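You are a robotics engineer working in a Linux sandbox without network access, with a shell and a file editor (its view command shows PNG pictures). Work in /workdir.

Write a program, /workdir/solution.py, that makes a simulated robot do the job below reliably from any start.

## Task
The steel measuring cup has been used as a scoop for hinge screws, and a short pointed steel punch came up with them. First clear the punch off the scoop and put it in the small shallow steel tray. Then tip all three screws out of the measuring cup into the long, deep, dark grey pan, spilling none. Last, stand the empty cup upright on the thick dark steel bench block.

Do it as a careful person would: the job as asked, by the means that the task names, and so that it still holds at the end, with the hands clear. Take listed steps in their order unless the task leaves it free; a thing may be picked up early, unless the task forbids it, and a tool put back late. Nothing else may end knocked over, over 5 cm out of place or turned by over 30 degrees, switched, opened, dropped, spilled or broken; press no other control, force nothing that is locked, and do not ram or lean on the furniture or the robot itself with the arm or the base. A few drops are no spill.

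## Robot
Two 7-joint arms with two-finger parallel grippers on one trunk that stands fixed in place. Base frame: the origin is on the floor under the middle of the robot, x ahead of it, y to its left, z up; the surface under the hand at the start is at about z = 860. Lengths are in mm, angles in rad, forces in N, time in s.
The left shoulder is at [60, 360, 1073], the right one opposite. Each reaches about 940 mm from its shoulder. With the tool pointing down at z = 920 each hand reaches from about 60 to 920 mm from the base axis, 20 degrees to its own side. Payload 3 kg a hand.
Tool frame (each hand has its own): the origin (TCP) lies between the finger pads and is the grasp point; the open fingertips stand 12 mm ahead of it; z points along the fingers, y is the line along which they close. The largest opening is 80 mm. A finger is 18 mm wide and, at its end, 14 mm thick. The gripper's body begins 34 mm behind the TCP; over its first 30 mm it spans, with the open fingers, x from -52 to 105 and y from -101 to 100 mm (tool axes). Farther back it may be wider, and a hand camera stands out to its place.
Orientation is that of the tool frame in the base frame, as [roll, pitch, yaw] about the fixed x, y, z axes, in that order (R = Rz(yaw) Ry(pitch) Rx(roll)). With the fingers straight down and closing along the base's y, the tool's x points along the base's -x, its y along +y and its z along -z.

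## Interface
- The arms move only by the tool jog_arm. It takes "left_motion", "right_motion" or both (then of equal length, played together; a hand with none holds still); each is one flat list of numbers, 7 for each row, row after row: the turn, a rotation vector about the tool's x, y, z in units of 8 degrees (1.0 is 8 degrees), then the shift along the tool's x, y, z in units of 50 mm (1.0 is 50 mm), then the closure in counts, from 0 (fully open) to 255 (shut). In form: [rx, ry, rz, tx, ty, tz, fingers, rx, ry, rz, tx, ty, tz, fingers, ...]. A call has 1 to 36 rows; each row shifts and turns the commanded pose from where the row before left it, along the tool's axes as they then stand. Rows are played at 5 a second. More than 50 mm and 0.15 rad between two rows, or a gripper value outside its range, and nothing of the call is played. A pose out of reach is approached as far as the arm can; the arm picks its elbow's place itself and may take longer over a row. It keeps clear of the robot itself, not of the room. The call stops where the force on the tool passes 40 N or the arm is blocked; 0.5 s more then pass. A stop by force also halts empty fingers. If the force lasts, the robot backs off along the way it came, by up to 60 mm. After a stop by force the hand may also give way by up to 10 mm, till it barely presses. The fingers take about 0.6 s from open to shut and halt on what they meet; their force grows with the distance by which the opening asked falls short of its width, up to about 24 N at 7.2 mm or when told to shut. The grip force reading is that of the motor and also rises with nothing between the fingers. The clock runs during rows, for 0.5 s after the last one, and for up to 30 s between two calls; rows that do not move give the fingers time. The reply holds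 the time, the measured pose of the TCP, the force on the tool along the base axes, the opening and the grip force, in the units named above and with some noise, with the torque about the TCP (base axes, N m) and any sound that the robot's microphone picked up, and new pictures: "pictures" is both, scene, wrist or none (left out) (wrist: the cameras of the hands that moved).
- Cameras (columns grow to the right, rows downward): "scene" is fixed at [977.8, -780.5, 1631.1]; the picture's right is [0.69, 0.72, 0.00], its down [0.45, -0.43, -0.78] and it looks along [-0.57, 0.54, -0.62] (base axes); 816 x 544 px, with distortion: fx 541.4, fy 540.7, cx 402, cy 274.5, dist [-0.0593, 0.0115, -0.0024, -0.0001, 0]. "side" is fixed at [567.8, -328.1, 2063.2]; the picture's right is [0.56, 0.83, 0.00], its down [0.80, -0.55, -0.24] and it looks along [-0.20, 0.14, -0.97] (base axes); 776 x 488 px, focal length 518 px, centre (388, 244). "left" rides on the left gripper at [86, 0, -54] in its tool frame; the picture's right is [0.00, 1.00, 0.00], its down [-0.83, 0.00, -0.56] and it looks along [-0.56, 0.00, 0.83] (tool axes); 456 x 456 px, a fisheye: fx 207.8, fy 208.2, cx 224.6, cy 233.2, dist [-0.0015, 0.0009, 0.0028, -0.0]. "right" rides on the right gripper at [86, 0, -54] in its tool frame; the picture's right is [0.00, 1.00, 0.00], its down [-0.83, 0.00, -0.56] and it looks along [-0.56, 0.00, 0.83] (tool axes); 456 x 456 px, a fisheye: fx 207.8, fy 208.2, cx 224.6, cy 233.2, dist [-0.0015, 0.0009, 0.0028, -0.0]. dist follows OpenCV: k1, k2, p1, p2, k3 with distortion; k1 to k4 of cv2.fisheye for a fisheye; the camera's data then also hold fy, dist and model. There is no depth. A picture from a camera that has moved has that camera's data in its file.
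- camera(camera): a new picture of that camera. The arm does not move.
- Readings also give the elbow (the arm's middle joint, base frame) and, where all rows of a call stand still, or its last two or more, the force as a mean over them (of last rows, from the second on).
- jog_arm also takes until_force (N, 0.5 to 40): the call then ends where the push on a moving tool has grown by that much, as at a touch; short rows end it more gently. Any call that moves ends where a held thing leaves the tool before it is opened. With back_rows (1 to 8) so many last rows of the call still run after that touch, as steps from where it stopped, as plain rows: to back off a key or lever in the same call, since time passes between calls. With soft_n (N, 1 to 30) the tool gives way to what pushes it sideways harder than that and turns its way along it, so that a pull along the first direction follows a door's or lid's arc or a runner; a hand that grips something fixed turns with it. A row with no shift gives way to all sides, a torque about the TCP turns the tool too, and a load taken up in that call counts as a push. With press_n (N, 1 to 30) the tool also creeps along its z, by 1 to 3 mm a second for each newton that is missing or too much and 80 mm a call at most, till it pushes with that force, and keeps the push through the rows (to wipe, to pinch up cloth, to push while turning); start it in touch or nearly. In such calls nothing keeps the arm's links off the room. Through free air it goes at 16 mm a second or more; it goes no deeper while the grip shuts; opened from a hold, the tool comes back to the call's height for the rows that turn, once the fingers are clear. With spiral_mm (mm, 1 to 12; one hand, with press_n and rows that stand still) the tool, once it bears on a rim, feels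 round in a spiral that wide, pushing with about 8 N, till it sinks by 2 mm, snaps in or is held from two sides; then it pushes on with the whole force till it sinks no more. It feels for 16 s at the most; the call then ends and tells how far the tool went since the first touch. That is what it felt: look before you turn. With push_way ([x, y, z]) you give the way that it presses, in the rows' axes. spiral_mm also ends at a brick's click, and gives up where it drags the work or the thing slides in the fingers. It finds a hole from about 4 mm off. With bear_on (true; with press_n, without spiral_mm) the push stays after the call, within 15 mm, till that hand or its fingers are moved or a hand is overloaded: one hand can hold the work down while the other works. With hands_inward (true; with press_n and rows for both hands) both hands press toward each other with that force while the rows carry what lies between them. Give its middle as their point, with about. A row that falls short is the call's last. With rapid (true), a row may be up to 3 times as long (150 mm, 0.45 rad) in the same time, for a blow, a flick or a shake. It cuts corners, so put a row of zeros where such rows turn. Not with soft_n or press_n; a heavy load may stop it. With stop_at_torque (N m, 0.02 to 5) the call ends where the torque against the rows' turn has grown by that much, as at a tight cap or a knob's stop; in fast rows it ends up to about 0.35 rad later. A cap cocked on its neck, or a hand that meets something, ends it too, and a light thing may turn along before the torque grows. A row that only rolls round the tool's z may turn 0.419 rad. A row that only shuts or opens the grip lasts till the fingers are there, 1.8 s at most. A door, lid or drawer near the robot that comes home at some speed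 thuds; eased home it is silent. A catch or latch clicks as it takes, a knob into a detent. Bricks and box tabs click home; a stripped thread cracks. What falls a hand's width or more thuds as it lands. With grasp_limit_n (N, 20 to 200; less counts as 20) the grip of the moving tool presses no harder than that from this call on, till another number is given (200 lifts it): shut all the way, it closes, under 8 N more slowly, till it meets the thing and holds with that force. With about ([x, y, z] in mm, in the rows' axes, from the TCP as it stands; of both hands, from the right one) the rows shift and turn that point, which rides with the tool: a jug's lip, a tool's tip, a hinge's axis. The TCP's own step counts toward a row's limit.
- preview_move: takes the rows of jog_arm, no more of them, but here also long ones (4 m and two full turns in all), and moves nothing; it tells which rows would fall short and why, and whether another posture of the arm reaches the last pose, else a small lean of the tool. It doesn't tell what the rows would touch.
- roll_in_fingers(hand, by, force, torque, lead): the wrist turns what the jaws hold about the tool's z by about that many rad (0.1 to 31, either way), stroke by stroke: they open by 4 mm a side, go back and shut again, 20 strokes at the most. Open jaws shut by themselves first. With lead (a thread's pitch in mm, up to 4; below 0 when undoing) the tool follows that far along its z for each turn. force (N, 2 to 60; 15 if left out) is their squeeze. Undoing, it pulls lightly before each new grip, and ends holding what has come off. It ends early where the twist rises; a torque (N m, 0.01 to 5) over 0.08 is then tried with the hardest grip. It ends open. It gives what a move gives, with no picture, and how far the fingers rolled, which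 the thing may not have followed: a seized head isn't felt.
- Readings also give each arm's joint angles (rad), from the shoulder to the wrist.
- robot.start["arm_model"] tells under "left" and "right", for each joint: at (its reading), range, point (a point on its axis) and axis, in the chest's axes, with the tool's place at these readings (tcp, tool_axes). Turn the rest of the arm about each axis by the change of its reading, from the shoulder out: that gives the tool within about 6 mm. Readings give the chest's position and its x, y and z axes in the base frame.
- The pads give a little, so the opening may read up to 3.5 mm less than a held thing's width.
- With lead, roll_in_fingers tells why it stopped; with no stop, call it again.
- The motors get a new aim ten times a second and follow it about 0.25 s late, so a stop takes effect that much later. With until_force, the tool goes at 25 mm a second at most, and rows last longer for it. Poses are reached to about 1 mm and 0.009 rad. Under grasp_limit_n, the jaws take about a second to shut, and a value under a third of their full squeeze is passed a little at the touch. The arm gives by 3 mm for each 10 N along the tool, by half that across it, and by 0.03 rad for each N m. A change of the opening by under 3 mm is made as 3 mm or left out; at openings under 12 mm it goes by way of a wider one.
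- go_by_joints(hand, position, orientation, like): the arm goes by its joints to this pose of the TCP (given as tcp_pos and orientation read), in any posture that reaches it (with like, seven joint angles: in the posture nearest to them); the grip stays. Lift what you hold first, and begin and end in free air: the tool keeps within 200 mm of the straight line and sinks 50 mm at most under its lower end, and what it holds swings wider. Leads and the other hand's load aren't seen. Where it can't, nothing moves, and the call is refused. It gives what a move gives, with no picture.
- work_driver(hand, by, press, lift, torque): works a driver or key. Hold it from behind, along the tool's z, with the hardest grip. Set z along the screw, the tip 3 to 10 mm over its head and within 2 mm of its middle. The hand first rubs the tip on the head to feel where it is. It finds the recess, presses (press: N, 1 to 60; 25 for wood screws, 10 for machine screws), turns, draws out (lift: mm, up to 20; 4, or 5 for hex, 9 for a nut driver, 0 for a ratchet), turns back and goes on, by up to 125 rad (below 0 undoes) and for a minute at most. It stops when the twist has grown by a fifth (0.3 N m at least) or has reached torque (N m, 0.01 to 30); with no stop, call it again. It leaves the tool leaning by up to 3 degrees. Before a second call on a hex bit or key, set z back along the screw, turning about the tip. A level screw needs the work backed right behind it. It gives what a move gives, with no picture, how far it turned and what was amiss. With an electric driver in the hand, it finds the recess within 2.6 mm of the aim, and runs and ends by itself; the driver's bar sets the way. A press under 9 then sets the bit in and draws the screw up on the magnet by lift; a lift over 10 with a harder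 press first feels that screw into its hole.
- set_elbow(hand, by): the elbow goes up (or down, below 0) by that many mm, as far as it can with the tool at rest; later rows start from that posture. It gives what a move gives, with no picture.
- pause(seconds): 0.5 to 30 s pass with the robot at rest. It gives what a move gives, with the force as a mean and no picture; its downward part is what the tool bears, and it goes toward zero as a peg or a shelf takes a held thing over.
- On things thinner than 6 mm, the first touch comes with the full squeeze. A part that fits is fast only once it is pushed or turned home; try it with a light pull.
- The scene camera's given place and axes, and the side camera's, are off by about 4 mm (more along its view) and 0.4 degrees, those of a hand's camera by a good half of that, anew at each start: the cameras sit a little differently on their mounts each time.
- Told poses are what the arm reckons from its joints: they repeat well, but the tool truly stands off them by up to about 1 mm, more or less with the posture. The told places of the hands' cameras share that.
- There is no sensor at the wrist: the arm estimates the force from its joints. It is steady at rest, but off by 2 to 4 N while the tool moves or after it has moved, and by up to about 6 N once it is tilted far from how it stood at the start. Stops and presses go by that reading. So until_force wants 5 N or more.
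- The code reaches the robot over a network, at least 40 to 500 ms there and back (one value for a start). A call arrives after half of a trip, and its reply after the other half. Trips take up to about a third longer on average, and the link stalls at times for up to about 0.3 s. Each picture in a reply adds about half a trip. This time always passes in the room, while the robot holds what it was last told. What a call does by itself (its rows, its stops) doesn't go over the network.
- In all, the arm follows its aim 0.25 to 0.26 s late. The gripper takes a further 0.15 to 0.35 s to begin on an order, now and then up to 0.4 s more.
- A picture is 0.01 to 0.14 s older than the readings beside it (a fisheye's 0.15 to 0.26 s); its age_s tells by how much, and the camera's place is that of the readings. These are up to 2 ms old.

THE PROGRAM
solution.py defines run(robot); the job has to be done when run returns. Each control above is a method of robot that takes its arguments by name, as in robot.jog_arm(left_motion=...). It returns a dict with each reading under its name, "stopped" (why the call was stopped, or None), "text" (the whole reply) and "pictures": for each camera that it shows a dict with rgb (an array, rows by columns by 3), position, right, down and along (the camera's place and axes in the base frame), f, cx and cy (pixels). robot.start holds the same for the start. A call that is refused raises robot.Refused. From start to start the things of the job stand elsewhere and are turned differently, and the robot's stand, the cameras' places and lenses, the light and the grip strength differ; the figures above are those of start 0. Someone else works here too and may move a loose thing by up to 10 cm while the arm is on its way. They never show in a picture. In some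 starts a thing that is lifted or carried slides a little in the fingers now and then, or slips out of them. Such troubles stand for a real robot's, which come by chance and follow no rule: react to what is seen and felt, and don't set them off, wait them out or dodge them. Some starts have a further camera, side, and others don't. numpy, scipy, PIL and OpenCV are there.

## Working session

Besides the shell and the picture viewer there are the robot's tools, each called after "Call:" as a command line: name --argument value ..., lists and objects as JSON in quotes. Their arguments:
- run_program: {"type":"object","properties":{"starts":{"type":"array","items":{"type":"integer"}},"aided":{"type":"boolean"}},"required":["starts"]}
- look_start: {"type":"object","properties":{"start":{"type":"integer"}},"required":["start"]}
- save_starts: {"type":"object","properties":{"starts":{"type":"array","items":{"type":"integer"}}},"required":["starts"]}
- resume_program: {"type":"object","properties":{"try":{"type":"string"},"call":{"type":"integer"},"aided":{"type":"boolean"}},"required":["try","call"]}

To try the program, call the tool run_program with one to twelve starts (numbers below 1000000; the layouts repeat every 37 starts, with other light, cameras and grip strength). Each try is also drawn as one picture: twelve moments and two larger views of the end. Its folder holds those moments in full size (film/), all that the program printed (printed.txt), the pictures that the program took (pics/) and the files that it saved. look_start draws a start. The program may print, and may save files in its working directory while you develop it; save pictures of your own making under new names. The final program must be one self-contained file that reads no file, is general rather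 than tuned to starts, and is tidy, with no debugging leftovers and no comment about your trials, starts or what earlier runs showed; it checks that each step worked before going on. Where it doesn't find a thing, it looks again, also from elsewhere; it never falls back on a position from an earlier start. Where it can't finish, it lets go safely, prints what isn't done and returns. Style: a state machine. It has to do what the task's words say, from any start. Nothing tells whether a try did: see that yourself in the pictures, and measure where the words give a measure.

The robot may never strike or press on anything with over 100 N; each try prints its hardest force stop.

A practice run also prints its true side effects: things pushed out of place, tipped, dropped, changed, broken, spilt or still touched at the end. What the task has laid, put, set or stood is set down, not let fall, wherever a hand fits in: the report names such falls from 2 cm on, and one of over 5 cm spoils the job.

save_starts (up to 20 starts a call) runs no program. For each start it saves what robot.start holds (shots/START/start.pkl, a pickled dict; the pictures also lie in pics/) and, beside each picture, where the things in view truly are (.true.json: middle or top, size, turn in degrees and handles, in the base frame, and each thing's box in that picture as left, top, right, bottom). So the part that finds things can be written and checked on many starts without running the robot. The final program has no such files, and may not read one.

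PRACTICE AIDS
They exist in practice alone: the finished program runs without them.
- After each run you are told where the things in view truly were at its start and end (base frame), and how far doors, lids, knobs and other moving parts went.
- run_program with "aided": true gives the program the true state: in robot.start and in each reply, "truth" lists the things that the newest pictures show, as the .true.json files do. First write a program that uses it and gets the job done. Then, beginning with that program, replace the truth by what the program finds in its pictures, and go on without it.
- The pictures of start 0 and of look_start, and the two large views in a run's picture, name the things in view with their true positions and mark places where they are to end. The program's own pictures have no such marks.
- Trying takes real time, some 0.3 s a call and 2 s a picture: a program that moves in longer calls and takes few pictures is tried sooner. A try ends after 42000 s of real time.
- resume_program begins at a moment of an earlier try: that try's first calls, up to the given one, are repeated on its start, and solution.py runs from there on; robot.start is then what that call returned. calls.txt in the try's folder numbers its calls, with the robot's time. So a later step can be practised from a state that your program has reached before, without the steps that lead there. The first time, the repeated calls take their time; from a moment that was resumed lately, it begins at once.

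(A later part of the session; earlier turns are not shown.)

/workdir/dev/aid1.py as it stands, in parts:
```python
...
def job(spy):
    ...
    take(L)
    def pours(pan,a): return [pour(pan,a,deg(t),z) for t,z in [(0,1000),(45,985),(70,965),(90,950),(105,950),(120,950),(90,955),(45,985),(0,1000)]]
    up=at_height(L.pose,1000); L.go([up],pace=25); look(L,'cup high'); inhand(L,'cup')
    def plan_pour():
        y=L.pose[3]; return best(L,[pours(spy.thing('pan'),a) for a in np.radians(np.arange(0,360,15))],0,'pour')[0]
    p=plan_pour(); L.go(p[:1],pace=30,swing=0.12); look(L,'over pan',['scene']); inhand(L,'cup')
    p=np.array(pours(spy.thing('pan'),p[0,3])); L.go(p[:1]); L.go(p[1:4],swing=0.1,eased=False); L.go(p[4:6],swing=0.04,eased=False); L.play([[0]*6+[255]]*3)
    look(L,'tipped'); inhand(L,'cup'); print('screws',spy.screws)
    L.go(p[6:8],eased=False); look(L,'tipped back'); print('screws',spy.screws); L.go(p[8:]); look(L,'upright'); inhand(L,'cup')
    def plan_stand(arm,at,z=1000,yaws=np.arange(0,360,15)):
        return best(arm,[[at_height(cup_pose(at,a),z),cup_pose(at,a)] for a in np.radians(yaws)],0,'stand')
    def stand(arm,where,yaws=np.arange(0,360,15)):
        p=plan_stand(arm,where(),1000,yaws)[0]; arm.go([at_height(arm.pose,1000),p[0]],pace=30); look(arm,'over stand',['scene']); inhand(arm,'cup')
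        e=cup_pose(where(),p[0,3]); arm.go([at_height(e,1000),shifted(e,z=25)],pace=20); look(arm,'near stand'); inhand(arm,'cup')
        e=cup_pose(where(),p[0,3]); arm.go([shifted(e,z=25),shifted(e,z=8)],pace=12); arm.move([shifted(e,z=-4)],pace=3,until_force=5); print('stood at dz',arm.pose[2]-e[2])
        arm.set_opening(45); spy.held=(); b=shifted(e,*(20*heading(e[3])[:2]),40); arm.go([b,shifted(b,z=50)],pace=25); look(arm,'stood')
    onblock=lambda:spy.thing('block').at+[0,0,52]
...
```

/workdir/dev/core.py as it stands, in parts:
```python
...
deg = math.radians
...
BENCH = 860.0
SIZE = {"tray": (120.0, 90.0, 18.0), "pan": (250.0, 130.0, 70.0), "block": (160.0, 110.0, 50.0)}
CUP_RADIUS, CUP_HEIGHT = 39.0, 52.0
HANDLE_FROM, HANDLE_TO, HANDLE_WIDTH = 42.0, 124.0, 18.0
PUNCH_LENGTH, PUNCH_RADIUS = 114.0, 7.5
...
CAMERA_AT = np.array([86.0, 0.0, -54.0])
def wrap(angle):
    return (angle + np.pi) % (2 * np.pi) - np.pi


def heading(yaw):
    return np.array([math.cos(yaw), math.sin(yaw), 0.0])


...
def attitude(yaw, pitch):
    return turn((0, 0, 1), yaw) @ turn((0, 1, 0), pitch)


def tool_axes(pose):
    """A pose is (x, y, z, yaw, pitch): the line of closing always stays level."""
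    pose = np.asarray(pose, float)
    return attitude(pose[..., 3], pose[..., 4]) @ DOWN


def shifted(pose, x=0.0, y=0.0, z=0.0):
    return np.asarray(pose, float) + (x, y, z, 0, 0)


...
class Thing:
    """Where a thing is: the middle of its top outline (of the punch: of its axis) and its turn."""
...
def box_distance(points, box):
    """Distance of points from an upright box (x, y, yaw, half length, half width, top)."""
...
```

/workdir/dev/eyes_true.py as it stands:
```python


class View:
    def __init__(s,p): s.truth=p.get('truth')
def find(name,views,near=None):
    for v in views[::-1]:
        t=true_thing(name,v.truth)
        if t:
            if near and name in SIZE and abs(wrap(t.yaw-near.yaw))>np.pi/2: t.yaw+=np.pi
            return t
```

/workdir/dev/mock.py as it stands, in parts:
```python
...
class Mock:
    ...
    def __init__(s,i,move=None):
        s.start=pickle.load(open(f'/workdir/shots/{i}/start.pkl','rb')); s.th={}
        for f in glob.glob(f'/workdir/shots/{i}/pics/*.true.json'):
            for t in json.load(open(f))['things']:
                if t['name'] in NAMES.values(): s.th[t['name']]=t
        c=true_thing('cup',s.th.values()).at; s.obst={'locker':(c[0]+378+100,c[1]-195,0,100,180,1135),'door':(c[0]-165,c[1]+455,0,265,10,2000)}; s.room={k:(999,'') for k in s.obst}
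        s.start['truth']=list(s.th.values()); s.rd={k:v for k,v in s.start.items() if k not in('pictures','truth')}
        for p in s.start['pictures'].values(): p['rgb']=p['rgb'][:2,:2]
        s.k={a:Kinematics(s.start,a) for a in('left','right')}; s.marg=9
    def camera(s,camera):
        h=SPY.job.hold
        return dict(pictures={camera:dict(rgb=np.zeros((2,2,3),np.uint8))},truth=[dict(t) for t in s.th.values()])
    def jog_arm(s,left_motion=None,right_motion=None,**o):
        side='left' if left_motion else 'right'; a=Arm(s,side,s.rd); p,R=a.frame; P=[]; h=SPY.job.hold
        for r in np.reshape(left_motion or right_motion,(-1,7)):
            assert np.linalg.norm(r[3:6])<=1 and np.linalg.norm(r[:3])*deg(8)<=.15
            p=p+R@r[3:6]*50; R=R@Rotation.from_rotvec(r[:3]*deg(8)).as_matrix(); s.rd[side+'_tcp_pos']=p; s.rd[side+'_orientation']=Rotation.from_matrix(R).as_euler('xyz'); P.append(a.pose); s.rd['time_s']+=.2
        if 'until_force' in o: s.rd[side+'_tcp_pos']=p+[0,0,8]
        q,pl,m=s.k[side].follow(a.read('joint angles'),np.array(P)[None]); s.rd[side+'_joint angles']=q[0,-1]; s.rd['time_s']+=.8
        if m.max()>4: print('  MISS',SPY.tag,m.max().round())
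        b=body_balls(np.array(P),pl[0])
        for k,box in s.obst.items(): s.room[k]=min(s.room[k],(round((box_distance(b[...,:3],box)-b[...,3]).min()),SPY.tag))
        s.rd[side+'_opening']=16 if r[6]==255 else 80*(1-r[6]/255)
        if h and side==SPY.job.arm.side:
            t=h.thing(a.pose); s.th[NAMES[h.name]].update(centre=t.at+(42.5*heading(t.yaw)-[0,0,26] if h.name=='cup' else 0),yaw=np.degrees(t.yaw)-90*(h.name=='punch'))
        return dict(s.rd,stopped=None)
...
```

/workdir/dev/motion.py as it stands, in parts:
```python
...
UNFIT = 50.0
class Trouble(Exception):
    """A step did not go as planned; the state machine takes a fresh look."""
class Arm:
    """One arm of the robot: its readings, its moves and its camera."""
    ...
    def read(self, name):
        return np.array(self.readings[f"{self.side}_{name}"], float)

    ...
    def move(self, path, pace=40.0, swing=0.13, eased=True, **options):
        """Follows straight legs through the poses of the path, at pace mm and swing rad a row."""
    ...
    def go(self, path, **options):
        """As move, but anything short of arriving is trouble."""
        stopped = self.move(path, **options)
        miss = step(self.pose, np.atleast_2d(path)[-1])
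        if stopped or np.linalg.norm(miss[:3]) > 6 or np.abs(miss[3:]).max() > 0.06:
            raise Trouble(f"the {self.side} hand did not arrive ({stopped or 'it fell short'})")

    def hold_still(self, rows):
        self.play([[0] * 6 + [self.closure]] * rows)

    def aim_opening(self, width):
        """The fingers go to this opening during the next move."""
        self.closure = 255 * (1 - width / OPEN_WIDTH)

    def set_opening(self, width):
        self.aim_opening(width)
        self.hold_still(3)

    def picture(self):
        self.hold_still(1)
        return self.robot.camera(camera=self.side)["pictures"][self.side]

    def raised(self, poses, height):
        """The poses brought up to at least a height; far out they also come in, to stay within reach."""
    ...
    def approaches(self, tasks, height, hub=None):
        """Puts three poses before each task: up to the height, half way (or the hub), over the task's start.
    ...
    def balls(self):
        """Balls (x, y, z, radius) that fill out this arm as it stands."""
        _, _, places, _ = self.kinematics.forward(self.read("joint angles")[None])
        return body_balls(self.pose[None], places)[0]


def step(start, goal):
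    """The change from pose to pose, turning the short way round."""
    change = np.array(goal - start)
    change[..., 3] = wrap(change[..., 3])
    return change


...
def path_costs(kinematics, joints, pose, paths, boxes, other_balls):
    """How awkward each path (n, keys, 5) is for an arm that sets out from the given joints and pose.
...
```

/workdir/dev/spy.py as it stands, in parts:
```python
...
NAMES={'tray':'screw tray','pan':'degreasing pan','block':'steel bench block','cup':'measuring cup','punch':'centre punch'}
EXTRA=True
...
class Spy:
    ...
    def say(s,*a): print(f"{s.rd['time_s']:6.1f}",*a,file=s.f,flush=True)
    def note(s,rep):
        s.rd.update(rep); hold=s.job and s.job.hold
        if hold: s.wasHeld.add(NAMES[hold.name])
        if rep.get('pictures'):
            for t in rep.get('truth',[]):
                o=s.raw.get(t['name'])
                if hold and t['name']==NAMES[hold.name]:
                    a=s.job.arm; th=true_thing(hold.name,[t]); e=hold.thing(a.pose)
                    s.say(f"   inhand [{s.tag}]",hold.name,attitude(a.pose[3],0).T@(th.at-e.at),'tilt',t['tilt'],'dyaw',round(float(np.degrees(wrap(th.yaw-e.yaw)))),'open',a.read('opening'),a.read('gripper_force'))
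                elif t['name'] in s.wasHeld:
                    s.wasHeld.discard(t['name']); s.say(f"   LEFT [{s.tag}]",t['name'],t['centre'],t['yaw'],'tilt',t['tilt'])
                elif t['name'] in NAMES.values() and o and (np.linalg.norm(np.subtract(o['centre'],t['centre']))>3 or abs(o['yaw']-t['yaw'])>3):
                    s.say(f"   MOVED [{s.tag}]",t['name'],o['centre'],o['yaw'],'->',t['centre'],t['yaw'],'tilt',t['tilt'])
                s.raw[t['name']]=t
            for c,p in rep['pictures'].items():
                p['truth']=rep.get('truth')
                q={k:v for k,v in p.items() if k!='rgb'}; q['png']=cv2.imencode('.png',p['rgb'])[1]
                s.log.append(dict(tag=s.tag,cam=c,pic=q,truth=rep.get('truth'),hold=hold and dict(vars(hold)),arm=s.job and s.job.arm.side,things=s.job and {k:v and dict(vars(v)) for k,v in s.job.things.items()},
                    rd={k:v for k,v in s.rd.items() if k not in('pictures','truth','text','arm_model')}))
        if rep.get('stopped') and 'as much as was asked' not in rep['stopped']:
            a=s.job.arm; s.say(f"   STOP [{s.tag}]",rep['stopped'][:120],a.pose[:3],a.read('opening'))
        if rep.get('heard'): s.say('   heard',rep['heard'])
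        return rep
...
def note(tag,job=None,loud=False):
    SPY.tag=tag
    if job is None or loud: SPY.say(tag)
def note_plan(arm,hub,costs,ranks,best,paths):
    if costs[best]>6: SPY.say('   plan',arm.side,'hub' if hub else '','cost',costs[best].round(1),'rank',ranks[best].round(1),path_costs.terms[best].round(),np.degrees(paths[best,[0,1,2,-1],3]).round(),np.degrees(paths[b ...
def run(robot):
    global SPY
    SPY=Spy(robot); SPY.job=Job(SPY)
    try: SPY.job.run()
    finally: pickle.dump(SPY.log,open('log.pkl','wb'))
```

```bash
cd /workdir && cat > dev/job.py <<'EOF'


TRAVEL_HEIGHT = 1030.0
CARRY_HEIGHT = {"punch": BENCH + 108, "cup": BENCH + 150}
RESTING_HEIGHT = {"punch": PUNCH_RADIUS, "cup": CUP_HEIGHT}
REST = {"left": (400, 330, 1280), "right": (300, -640, 1250)}
# The arms keep within this distance to the left of the cup, where the bench ends at a cabinet.
ROOM_TO_THE_LEFT = 435.0
# The punch is too long to lie straight in the tray, so it goes along a diagonal.
DIAGONALS = np.radians([35, -35, 145, -145])
# How far the cup is tipped, degrees, and how high its lip then is over the pan's rim.
TIPPING = [(0, 80), (45, 55), (70, 35), (90, 20), (105, 20), (120, 20)]
ALL_YAWS = np.radians(np.arange(0, 360, 15))


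class OutOfReach(Trouble):
    """The working arm has no fit way to do a step."""


class Lost(Trouble):
    """A thing is not to be seen where it was."""


@dataclass
class Hold:
    """How a thing sits in the hand while it is level: the TCP's offset from it along the hand's
    heading, the hand's pitch, and the hand's yaw less its own."""
    name: str
    grip: np.ndarray
    lean: float
    twist: float = 0.0

    @property
    def carry_height(self):
        return CARRY_HEIGHT[self.name] + self.grip[2]

    def pose(self, at, yaw, tip=0.0):
        yaw = yaw + self.twist
        return np.array([*(at + attitude(yaw, -tip) @ self.grip), yaw, self.lean - tip])

    def thing(self, pose):
        return Thing(pose[:3] - attitude(pose[3], pose[4] - self.lean) @ self.grip, pose[3] - self.twist)

    def taking(self, thing):
        """Poses near and at the grasp."""
        grasp = self.pose(thing.at, thing.yaw)
        return [shifted(grasp, z=45), grasp]

    def setting_down(self, at, yaw):
        """Poses near and on a point of a surface."""
        down = self.pose(at + (0, 0, RESTING_HEIGHT[self.name]), yaw)
        return [shifted(down, z=30), down]


# The cup is pinched by the edges of its handle, with the camera looking into it.
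CUP_HOLDS = [Hold("cup", np.array([70.0, 0.0, -2.0]), deg(lean)) for lean in (45, 35)]
# The punch is pinched at its balance point, either way round, the hand leaning along it as reach asks.
PUNCH_HOLDS = [Hold("punch", np.array([-12 * way, 0, 6.5 + 3 * abs(math.sin(lean))]), way * lean, twist)
               for way, twist in ((1, 0.0), (-1, np.pi)) for lean in np.radians([-38, -28, -15, 0, 15, 25])]


def looking_down_on(point, height, yaw):
    """The pose that puts the hand's camera at a height straight above a point."""
    pose = np.array([point[0], point[1], height, yaw, deg(25)])
    return shifted(pose, *-tool_axes(pose) @ CAMERA_AT)


class State(Enum):
    SURVEY = auto()
    TAKE_PUNCH = auto()
    LAY_PUNCH = auto()
    TAKE_CUP = auto()
    TIP_CUP = auto()
    STAND_CUP = auto()
    SET_ASIDE = auto()
    CHANGE_ARMS = auto()
    FINISH = auto()
    END = auto()


class Job:
    """The state machine: each state is a method that returns the next state."""

    def __init__(self, robot):
        self.robot = robot
        readings = dict(robot.start)
        self.arm, self.idle_arm = Arm(robot, "left", readings), Arm(robot, "right", readings)
        self.things = {}
        self.walls = []
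        self.hold = None
        self.to_do = ["put the punch in the tray", "tip the screws into the pan", "stand the cup on the block"]
        self.troubles = 0

    def run(self):
        state = State.SURVEY
        while state is not State.END:
            note(state.name)  #DEV
            try:
                state = getattr(self, state.name.lower())()
            except (Trouble, self.robot.Refused) as trouble:
                print(f"{state.name}: {trouble}")
                state = self.after_trouble(state, trouble)
        print("Not done: " + "; ".join(self.to_do) if self.to_do else "The job is done.")

    def next_step(self):
        take, use = {3: (State.TAKE_PUNCH, State.LAY_PUNCH), 2: (State.TAKE_CUP, State.TIP_CUP),
                     1: (State.TAKE_CUP, State.STAND_CUP), 0: (State.FINISH, State.FINISH)}[len(self.to_do)]
        return use if self.hold else take

    def after_trouble(self, state, trouble):
        self.troubles += 1
        if state is State.FINISH:
            return State.END
        if self.hold and not self.arm.gripping:
            self.things[self.hold.name] = self.hold.thing(self.arm.pose)
            self.hold = None
            self.arm.hold_still(5)
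        if self.troubles > 8:
            return State.FINISH
        if isinstance(trouble, OutOfReach):
            return State.SET_ASIDE if self.hold else State.CHANGE_ARMS
        return State.SURVEY if isinstance(trouble, Lost) or state is State.SURVEY else self.next_step()

    # Planning

    def rate(self, arm, tasks, height, other_balls, hub=None):
        """The ways to the tasks' starts and how awkward the tasks are by them; infinite if unfit."""
        boxes = self.walls + [(*thing.at[:2], thing.yaw, SIZE[name][0] / 2, SIZE[name][1] / 2, thing.at[2])
                              for name, thing in self.things.items() if name in SIZE]
        paths = arm.approaches(np.array(tasks, float), height, hub)
        costs, overhang = path_costs(arm.kinematics, arm.read("joint angles"), arm.pose, paths, boxes, other_balls)
        # Tall things stand at the back of the bench, so the hand had better stay in front of the work.
        back = max([thing.at[0] for thing in self.things.values()], default=np.inf) + 50
        self.costs = costs  #DEV
        costs = np.where(costs < UNFIT, costs + 0.2 * np.clip(overhang - back, 0, 100), np.inf)
        return paths[:, :4].reshape(2, -1, 4, 5), costs.reshape(2, -1)

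    def plan(self, arm, tasks, height, bias=0.0):
        """The least awkward of the tasks: its number and the way to its start."""
        other_balls = (self.idle_arm if arm is self.arm else self.arm).balls()
        ways, costs = self.rate(arm, tasks, height, other_balls)
        note_plan(arm, None, self.costs, (costs + bias).ravel(), ways)  #DEV
        if costs.min() > UNFIT / 4:
            by_hub = self.rate(arm, tasks, height, other_balls, (450, 120 * arm.sign, max(height, TRAVEL_HEIGHT)))
            note_plan(arm, 1, self.costs, (by_hub[1] + bias).ravel(), by_hub[0])  #DEV
            ways, costs = np.concatenate([ways, by_hub[0]]), np.concatenate([costs, by_hub[1]])
        if costs.min() == np.inf:
            raise OutOfReach(f"the {arm.side} arm has no way there")
        best = np.unravel_index(np.argmin(costs + bias), costs.shape)
        return best[1], ways[best]

    def travel(self, arm, poses):
        """Takes an empty hand to the handiest of the poses."""
        arm.go(self.plan(arm, [[pose] for pose in poses], TRAVEL_HEIGHT)[1])

    def rest(self, arm):
        self.travel(arm, [(*REST[arm.side], yaw, 0) for yaw in ALL_YAWS[::2]])

    def home_in(self, name, make_tasks, bias=0.0):
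        """Goes to the start of the handiest task on a thing, looking at it from above and again on
        arrival, and plans anew if it is not where it was. Returns the task's number and its poses."""
        height, pace = (self.hold.carry_height, 25) if self.hold else (TRAVEL_HEIGHT, 40)
        for _ in range(4):
            number, way = self.plan(self.arm, make_tasks(), height, bias)
            self.arm.go(way[:3], pace=pace)
            if not self.look_again(name):
                continue
            if way[3, 2] < way[2, 2] - 10:
                self.arm.go(make_tasks()[number][0], pace=20)
                if not self.look_again(name, 1):
                    continue
            return number, make_tasks()[number]
        raise Trouble(f"the {name} is somewhere else at every look")

    # Looking

    def fixed_views(self):
        return [View(self.robot.camera(camera=name)["pictures"][name])
                for name in ("scene", "side") if name in self.robot.start["pictures"]]

    def look_again(self, name, k=0):
        """Brings the places of things up to date; true if the named one is about where it was."""
        note(f"look {name} {k}", self)  #DEV
        views = [View(self.arm.picture())]
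        if self.hold and k == 0 and EXTRA:  #DEV
            self.fixed_views(), self.idle_arm.picture()  #DEV
        before = self.things[name]
        for other, thing in self.things.items():
            if not self.hold or other != self.hold.name:
                self.things[other] = find(other, views, thing) or thing
        now = self.things[name]
        if now is before:
            raise Lost(f"the {name} is not to be seen")
        return np.linalg.norm(now.at - before.at) < 12 and abs(wrap(now.yaw - before.yaw)) < deg(10)

    # Handling

    def pinch(self, hold, poses, width):
        self.arm.go(poses, pace=15)
        self.arm.set_opening(0)
        self.hold = hold
        if abs(self.arm.read("opening") - width) > 4:
            self.let_go()
            raise Trouble(f"the fingers did not close on the {hold.name} properly")
        self.arm.go(shifted(self.arm.pose, z=15), pace=10)
        self.arm.go(self.arm.raised(self.arm.pose, hold.carry_height), pace=20)
        note(f"lifted {hold.name}", self), self.arm.picture()  #DEV
        if not self.arm.gripping:
            raise Trouble(f"the {hold.name} slipped out")

    def set_down(self, task):
        near, down = task
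        self.arm.go([near, shifted(down, z=10)], pace=12)
        self.arm.move(shifted(down, z=-8), pace=3, eased=False, until_force=5)
        note(f"down dz={self.arm.pose[2] - down[2]:.1f}", self, True)  #DEV
        self.let_go()

    def let_go(self):
        self.things[self.hold.name] = self.hold.thing(self.arm.pose)
        self.arm.set_opening(30 if self.hold.name == "punch" else 45)
        self.hold = None
        self.arm.go(self.arm.raised(self.arm.pose, self.arm.pose[2] + 40), pace=20)

    # States

    def survey(self):
        views = [View(picture) for picture in self.robot.start["pictures"].values()]
        right, left = sorted((self.arm, self.idle_arm), key=lambda arm: arm.sign)
        for arm, ys in ((right, (-250, -500)), (left, (260, 0))):
            for y in ys:
                self.travel(arm, [looking_down_on((470, y), 1330, 0)])
                views.append(View(arm.picture()))
            if arm is right:
                self.rest(arm)
        for name in ("pan", "block", "tray", "cup", "punch"):
            self.things[name] = find(name, views)
        self.walls = self.walls or [(0, self.things["cup"].at[1] + ROOM_TO_THE_LEFT + 500, 0, 1000, 500, 3000)]
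        return self.next_step()

    def take_punch(self):
        self.arm.aim_opening(32)
        self.home_in("punch", lambda: [[looking_down_on(self.things["punch"].at, 1120, yaw)] for yaw in ALL_YAWS[::2]])
        ways = [(hold, diagonal) for hold in PUNCH_HOLDS for diagonal in DIAGONALS]

        def task(hold, diagonal):
            taking, laying = hold.taking(self.things["punch"]), self.laying(hold, diagonal)
            return [*taking, *self.arm.raised([taking[1], laying[0]], hold.carry_height), *laying]

        number, poses = self.home_in("punch", lambda: [task(*way) for way in ways],
                                     [4 * abs(hold.lean) + hold.twist for hold, _ in ways])
        self.pinch(ways[number][0], poses[:2], 2 * PUNCH_RADIUS)
        return State.LAY_PUNCH

    def laying(self, hold, diagonal):
        tray = self.things["tray"]
        yaw = tray.yaw + diagonal
        return hold.setting_down(np.array([*tray.at[:2], BENCH + 2]) + 2 * heading(yaw), yaw)

    def lay_punch(self):
        _, task = self.home_in("tray", lambda: [self.laying(self.hold, diagonal) for diagonal in DIAGONALS])
        self.set_down(task)
        self.arm.go(self.arm.raised(self.arm.pose, BENCH + 125))
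        self.look_again("tray", 2)
        self.to_do.pop(0)
        return State.TAKE_CUP

    def take_cup(self):
        self.arm.aim_opening(45)
        number, task = self.home_in("cup", lambda: [hold.taking(self.things["cup"]) for hold in CUP_HOLDS], [0, 15])
        self.pinch(CUP_HOLDS[number], task, HANDLE_WIDTH)
        return self.next_step()

    def tip_cup(self):
        def tasks():
            pan = self.things["pan"]
            return [[self.hold.pose(pan.at + (0, 0, lift) + attitude(yaw, -deg(tip)) @ (CUP_RADIUS, 0, 0), yaw, deg(tip))
                     for tip, lift in TIPPING] for yaw in ALL_YAWS]

        _, task = self.home_in("pan", tasks, 3 * np.sin(ALL_YAWS - self.things["pan"].yaw) ** 2)
        self.arm.go(task[:4], swing=0.1, eased=False)
        self.arm.go(task[4:], swing=0.04, eased=False)
        self.arm.hold_still(3)
        self.arm.go(task[-2:0:-1], eased=False)
        note("tipped back", self), self.arm.picture()  #DEV
        self.arm.go(task[0])
        note("upright", self), self.arm.picture()  #DEV
        self.to_do.pop(0)
        return State.STAND_CUP

    def stand_cup(self):
        _, task = self.home_in("block", lambda: [self.hold.setting_down(self.things["block"].at, yaw) for yaw in ALL_YAWS])
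        self.set_down(task)
        self.arm.go(self.arm.raised(self.arm.pose, BENCH + 200))
        self.look_again("cup", 2)
        self.to_do.pop(0)
        return State.FINISH

    def set_aside(self):
        """Sets the held thing down on bare bench where the other arm can take it."""
        hold = self.hold
        note("spots", self)  #DEV
        spots = bare_spots([View(self.arm.picture()), View(self.idle_arm.picture())] + self.fixed_views(), self.things)
        tasks = [hold.setting_down(spot, yaw) for spot in spots for yaw in ALL_YAWS[::2]]
        far_away = self.arm.balls() + (0, 0, 5000, 0)
        _, costs = self.rate(self.idle_arm, tasks, TRAVEL_HEIGHT, far_away)
        number, way = self.plan(self.arm, tasks, hold.carry_height, np.minimum(costs.min(0), 2 * UNFIT))
        self.arm.go(way, pace=25)
        self.set_down(tasks[number])
        return State.CHANGE_ARMS

    def change_arms(self):
        self.rest(self.arm)
        self.arm, self.idle_arm = self.idle_arm, self.arm
        return self.next_step()

    def finish(self):
        self.travel(self.arm, [looking_down_on(self.things["pan"].at, 1120, yaw) for yaw in ALL_YAWS])
        self.look_again("pan", 3)
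        self.rest(self.arm)
        return State.END
EOF
cat >> dev/eyes_true.py <<'EOF'
def bare_spots(views,things):
    th={t['name']+str(t['centre']):t for v in views for t in v.truth or [] if 'size' in t and t.get('foot_top_z',[999])[0]<865}
    P=np.array([(x,y,BENCH) for x in range(330,700,50) for y in range(-450,300,50)],float); room=np.full(len(P),999.)
    for t in th.values():
        sz=t['size'] if t['tilt']<45 else [t['size'][0],t['size'][2]]
        room=np.minimum(room,box_distance(P,(*t['centre'][:2],deg(t['yaw']),sz[0]/2,sz[1]/2,2000))-25*(t['name'] in NAMES.values()))
    ok=(room>65)&(P[:,0]<things['tray'].at[0])&(P[:,0]>things['pan'].at[0]-30)
    P=P[ok]; return P[np.argsort(np.linalg.norm(P[:,:2]-[480,-100],axis=1))[:12]]
EOF
python - <<'EOF'
s=open('/workdir/dev/spy.py').read()
a=s.index("def note_plan"); b=s.index("def run(")
s=s[:a]+'''def note_plan(arm,hub,costs,ranks,ways):
    best=ranks.argmin() if ranks.min()<np.inf else costs.argmin()
    if costs[best]>6: SPY.say('   plan',arm.side,'hub' if hub else '','cost',costs[best].round(1),'rank',ranks[best].round(1),path_costs.terms[best].round(),np.degrees(ways.reshape(-1,4,5)[best,:3,3]).round(),np.degrees(ways.reshape(-1,4,5)[best,3,4]).round())
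'''+s[b:]
open('/workdir/dev/spy.py','w').write(s)
s=open('/workdir/dev/mock.py').read()
s=s.replace("if t['name'] in NAMES.values(): s.th","if True: s.th")
open('/workdir/dev/mock.py','w').write(s)
EOF
python dev/mock.py $(seq 0 36) 2>&1 | cut -c1-230 | sed "s/The job is done. |//" | awk '!/plan/ || $0 ~ /cost ([2-9][0-9]|[0-9][0-9][0-9])\./' | head -90
```

```text
0   {'locker': (54, 'down dz=0.0'), 'door': (68, 'look pan 3')} t 121 cpu 2
1   {'locker': (92, 'down dz=0.0'), 'door': (147, 'TAKE_CUP')} t 124 cpu 2
2   {'locker': (130, 'down dz=0.0'), 'door': (147, 'TAKE_CUP')} t 119 cpu 2
3   {'locker': (109, 'down dz=0.0'), 'door': (181, 'TAKE_CUP')} t 127 cpu 2
4   {'locker': (50, 'down dz=0.0'), 'door': (65, 'FINISH')} t 121 cpu 2
5   {'locker': (186, 'LAY_PUNCH'), 'door': (147, 'TAKE_CUP')} t 116 cpu 2
6   {'locker': (77, 'look pan 0'), 'door': (139, 'look pan 3')} t 127 cpu 2
7   {'locker': (80, 'down dz=0.0'), 'door': (147, 'TAKE_CUP')} t 118 cpu 1
8   {'locker': (123, 'down dz=0.0'), 'door': (147, 'TAKE_CUP')} t 116 cpu 1
9   {'locker': (57, 'down dz=0.0'), 'door': (131, 'look pan 3')} t 118 cpu 1
10   {'locker': (86, 'TAKE_CUP'), 'door': (147, 'TAKE_CUP')} t 122 cpu 1
11   {'locker': (182, 'TAKE_CUP'), 'door': (70, 'look pan 3')} t 123 cpu 1
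  92.4    plan left  cost 24.8 rank 24.8 [ 1.  0.  0.  0.  0.  1. 23.  0.] [-105. -195.   75.] 45.0
12   {'locker': (164, 'down dz=0.0'), 'door': (147, 'TAKE_CUP')} t 129 cpu 1
13   {'locker': (148, 'down dz=0.0'), 'door': (53, 'look pan 3')} t 123 cpu 1
14   {'locker': (166, 'down dz=0.0'), 'door': (58, 'look pan 3')} t 125 cpu 1
15   {'locker': (8, 'down dz=0.0'), 'door': (44, 'look pan 3')} t 127 cpu 1
16 STAND_CUP: the left arm has no way there |   {'locker': (106, 'down dz=0.0'), 'door': (147, 'TAKE_CUP')} t 154 cpu 2
  91.6    plan left  cost 204.9 rank inf [  1. 100.   0. 104.   0.   0.   0.   0.] [-105.  -15.   75.] 45.0
  91.6    plan left hub cost 139.5 rank inf [  2. 100.   0.  38.   0.   0.   0.   0.] [-105. -165.  135.] 45.0
17   {'locker': (91, 'down dz=0.0'), 'door': (62, 'look pan 3')} t 122 cpu 1
18   {'locker': (117, 'LAY_PUNCH'), 'door': (108, 'look pan 0')} t 126 cpu 2
19   {'locker': (29, 'down dz=0.0'), 'door': (147, 'TAKE_CUP')} t 123 cpu 1
20   {'locker': (31, 'down dz=0.0'), 'door': (51, 'look pan 3')} t 124 cpu 1
21   {'locker': (59, 'down dz=0.0'), 'door': (66, 'look pan 3')} t 127 cpu 2
22 TAKE_PUNCH: the left arm has no way there | TAKE_PUNCH: the right arm has no way there | TAKE_PUNCH: the left arm has no way there | TAKE_PUNCH: the right arm has no way there | TAKE_PUNCH: the left arm has no way there | TAKE_
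  21.4    plan left  cost 70.1 rank inf [ 2.  0.  0. 63.  5.  0.  0.  0.] [ -0. 270. 179.] 28.0
  21.4    plan left hub cost 68.1 rank inf [ 2.  0.  0. 60.  5.  1.  0.  0.] [ -0. 270. 179.] 28.0
  33.6    plan right  cost 214.3 rank inf [  1. 100.   0. 103.   0.   0.   0.  10.] [-120. -150.  179.] -15.0
  33.6    plan right hub cost 202.9 rank inf [  2. 100.   0. 101.   0.   0.   0.   0.] [-120. -150.  179.] -15.0
  44.2    plan left  cost 70.2 rank inf [ 2.  0.  0. 63.  5.  0.  0.  0.] [ -0. 270. 179.] 28.0
  44.2    plan left hub cost 68.1 rank inf [ 2.  0.  0. 60.  5.  1.  0.  0.] [ -0. 270. 179.] 28.0
  54.8    plan right  cost 213.8 rank inf [  1. 100.   0. 102.   0.   0.   0.  10.] [-120. -150.  179.] -15.0
  54.8    plan right hub cost 202.9 rank inf [  2. 100.   0. 101.   0.   0.   0.   0.] [-120. -150.  179.] -15.0
  65.4    plan left  cost 70.4 rank inf [ 2.  0.  0. 63.  5.  0.  0.  0.] [ -0. 270. 179.] 28.0
  65.4    plan left hub cost 68.2 rank inf [ 2.  0.  0. 60.  5.  1.  0.  0.] [ -0. 270. 179.] 28.0
  76.0    plan right  cost 213.2 rank inf [  1. 100.   0. 102.   0.   0.   0.  10.] [-120. -150.  179.] -15.0
  76.0    plan right hub cost 203.0 rank inf [  2. 100.   0. 101.   0.   0.   0.   0.] [-120. -150.  179.] -15.0
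  86.6    plan left  cost 70.5 rank inf [ 2.  0.  0. 63.  5.  0.  0.  0.] [ -0. 270. 179.] 28.0
  86.6    plan left hub cost 68.3 rank inf [ 2.  0.  0. 60.  5.  1.  0.  0.] [ -0. 270. 179.] 28.0
  97.2    plan right  cost 212.4 rank inf [  1. 100.   0. 101.   0.   0.   0.  10.] [-120. -150.  179.] -15.0
  97.2    plan right hub cost 203.0 rank inf [  2. 100.   0. 101.   0.   0.   0.   0.] [-120. -150.  179.] -15.0
 107.8    plan left  cost 70.6 rank inf [ 2.  0.  0. 63.  5.  0.  0.  0.] [ -0. 270. 179.] 28.0
 107.8    plan left hub cost 68.4 rank inf [ 2.  0.  0. 60.  5.  1.  0.  0.] [ -0. 270. 179.] 28.0
23   {'locker': (139, 'look pan 0'), 'door': (61, 'look pan 3')} t 126 cpu 2
24 STAND_CUP: the left arm has no way there |   {'locker': (70, 'down dz=0.0'), 'door': (53, 'look pan 0')} t 155 cpu 3
  92.6    plan left  cost 242.9 rank inf [  1. 100.   5. 126.   0.   0.  10.   0.] [-135. -195.  105.] 45.0
  92.6    plan left hub cost 182.0 rank inf [  2. 100.  80.   0.   0.   0.   0.   0.] [-135. -217.   60.] 45.0
25 TAKE_CUP: the left arm has no way there | TAKE_CUP: the right arm has no way there | TAKE_CUP: the left arm has no way there | TAKE_CUP: the right arm has no way there | TAKE_CUP: the left arm has no way there | TAKE_CUP: the r
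  57.0    plan left  cost 54.7 rank inf [ 1.  0. 53.  0.  0.  0.  0.  0.] [-9. 40. 90.] 45.0
  57.0    plan left hub cost 54.9 rank inf [ 1.  0. 54.  0.  0.  0.  0.  0.] [-9. 40. 90.] 45.0
  61.6    plan right  cost 315.6 rank inf [  2. 100.   0. 106.   0.   0.   2. 106.] [-0. 45. 90.] 45.0
  61.6    plan right hub cost 267.6 rank inf [  2. 100.   0.  84.   0.   0.   0.  81.] [-0. 45. 90.] 45.0
  61.6    plan left  cost 52.9 rank inf [ 1.  0. 52.  0.  0.  0.  0.  0.] [-0. 45. 90.] 45.0
  61.6    plan left hub cost 52.6 rank inf [ 1.  0. 51.  0.  0.  0.  0.  0.] [-0. 45. 90.] 45.0
  61.6    plan right  cost 315.6 rank inf [  2. 100.   0. 106.   0.   0.   2. 106.] [-0. 45. 90.] 45.0
  61.6    plan right hub cost 267.6 rank inf [  2. 100.   0.  84.   0.   0.   0.  81.] [-0. 45. 90.] 45.0
  61.6    plan left  cost 52.9 rank inf [ 1.  0. 52.  0.  0.  0.  0.  0.] [-0. 45. 90.] 45.0
  61.6    plan left hub cost 52.6 rank inf [ 1.  0. 51.  0.  0.  0.  0.  0.] [-0. 45. 90.] 45.0
  61.6    plan right  cost 315.6 rank inf [  2. 100.   0. 106.   0.   0.   2. 106.] [-0. 45. 90.] 45.0
  61.6    plan right hub cost 267.6 rank inf [  2. 100.   0.  84.   0.   0.   0.  81.] [-0. 45. 90.] 45.0
  61.6    plan left  cost 52.9 rank inf [ 1.  0. 52.  0.  0.  0.  0.  0.] [-0. 45. 90.] 45.0
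  61.6    plan left hub cost 52.6 rank inf [ 1.  0. 51.  0.  0.  0.  0.  0.] [-0. 45. 90.] 45.0
  61.6    plan right  cost 315.6 rank inf [  2. 100.   0. 106.   0.   0.   2. 106.] [-0. 45. 90.] 45.0
  61.6    plan right hub cost 267.6 rank inf [  2. 100.   0.  84.   0.   0.   0.  81.] [-0. 45. 90.] 45.0
  61.6    plan left  cost 52.9 rank inf [ 1.  0. 52.  0.  0.  0.  0.  0.] [-0. 45. 90.] 45.0
  61.6    plan left hub cost 52.6 rank inf [ 1.  0. 51.  0.  0.  0.  0.  0.] [-0. 45. 90.] 45.0
26   {'locker': (27, 'down dz=0.0'), 'door': (147, 'TAKE_CUP')} t 128 cpu 2
  98.2    plan left  cost 80.1 rank inf [ 1.  0.  0.  0.  0.  1. 72.  6.] [-105. -188.   90.] 45.0
27   {'locker': (87, 'LAY_PUNCH'), 'door': (66, 'look pan 3')} t 128 cpu 2
28   {'locker': (81, 'down dz=0.0'), 'door': (147, 'TAKE_CUP')} t 125 cpu 2
29   {'locker': (128, 'down dz=0.0'), 'door': (147, 'TAKE_CUP')} t 119 cpu 2
30   {'locker': (167, 'LAY_PUNCH'), 'door': (67, 'look pan 3')} t 120 cpu 2
31   {'locker': (78, 'down dz=0.0'), 'door': (147, 'TAKE_CUP')} t 125 cpu 2
32   {'locker': (164, 'LAY_PUNCH'), 'door': (90, 'look pan 3')} t 124 cpu 2
33   {'locker': (97, 'down dz=0.0'), 'door': (60, 'look pan 3')} t 124 cpu 2
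34   {'locker': (69, 'down dz=0.0'), 'door': (147, 'TAKE_CUP')} t 121 cpu 2
35   {'locker': (47, 'down dz=0.0'), 'door': (147, 'TAKE_CUP')} t 125 cpu 2
  51.0    plan left  cost 25.7 rank 28.9 [ 2.  0. 24.  0.  0.  0.  0.  0.] [-132.  -21.   90.] 45.0
  51.0    plan left hub cost 25.7 rank 28.9 [ 2.  0. 24.  0.  0.  0.  0.  0.] [-132.  -21.   90.] 45.0
  95.4    plan left  cost 175.8 rank inf [  1.   0.   0.   0.   0.   0. 143.  31.] [-90. 172.  75.] 45.0
36   {'locker': (84, 'down dz=0.0'), 'door': (59, 'look pan 3')} t 124 cpu 2
```

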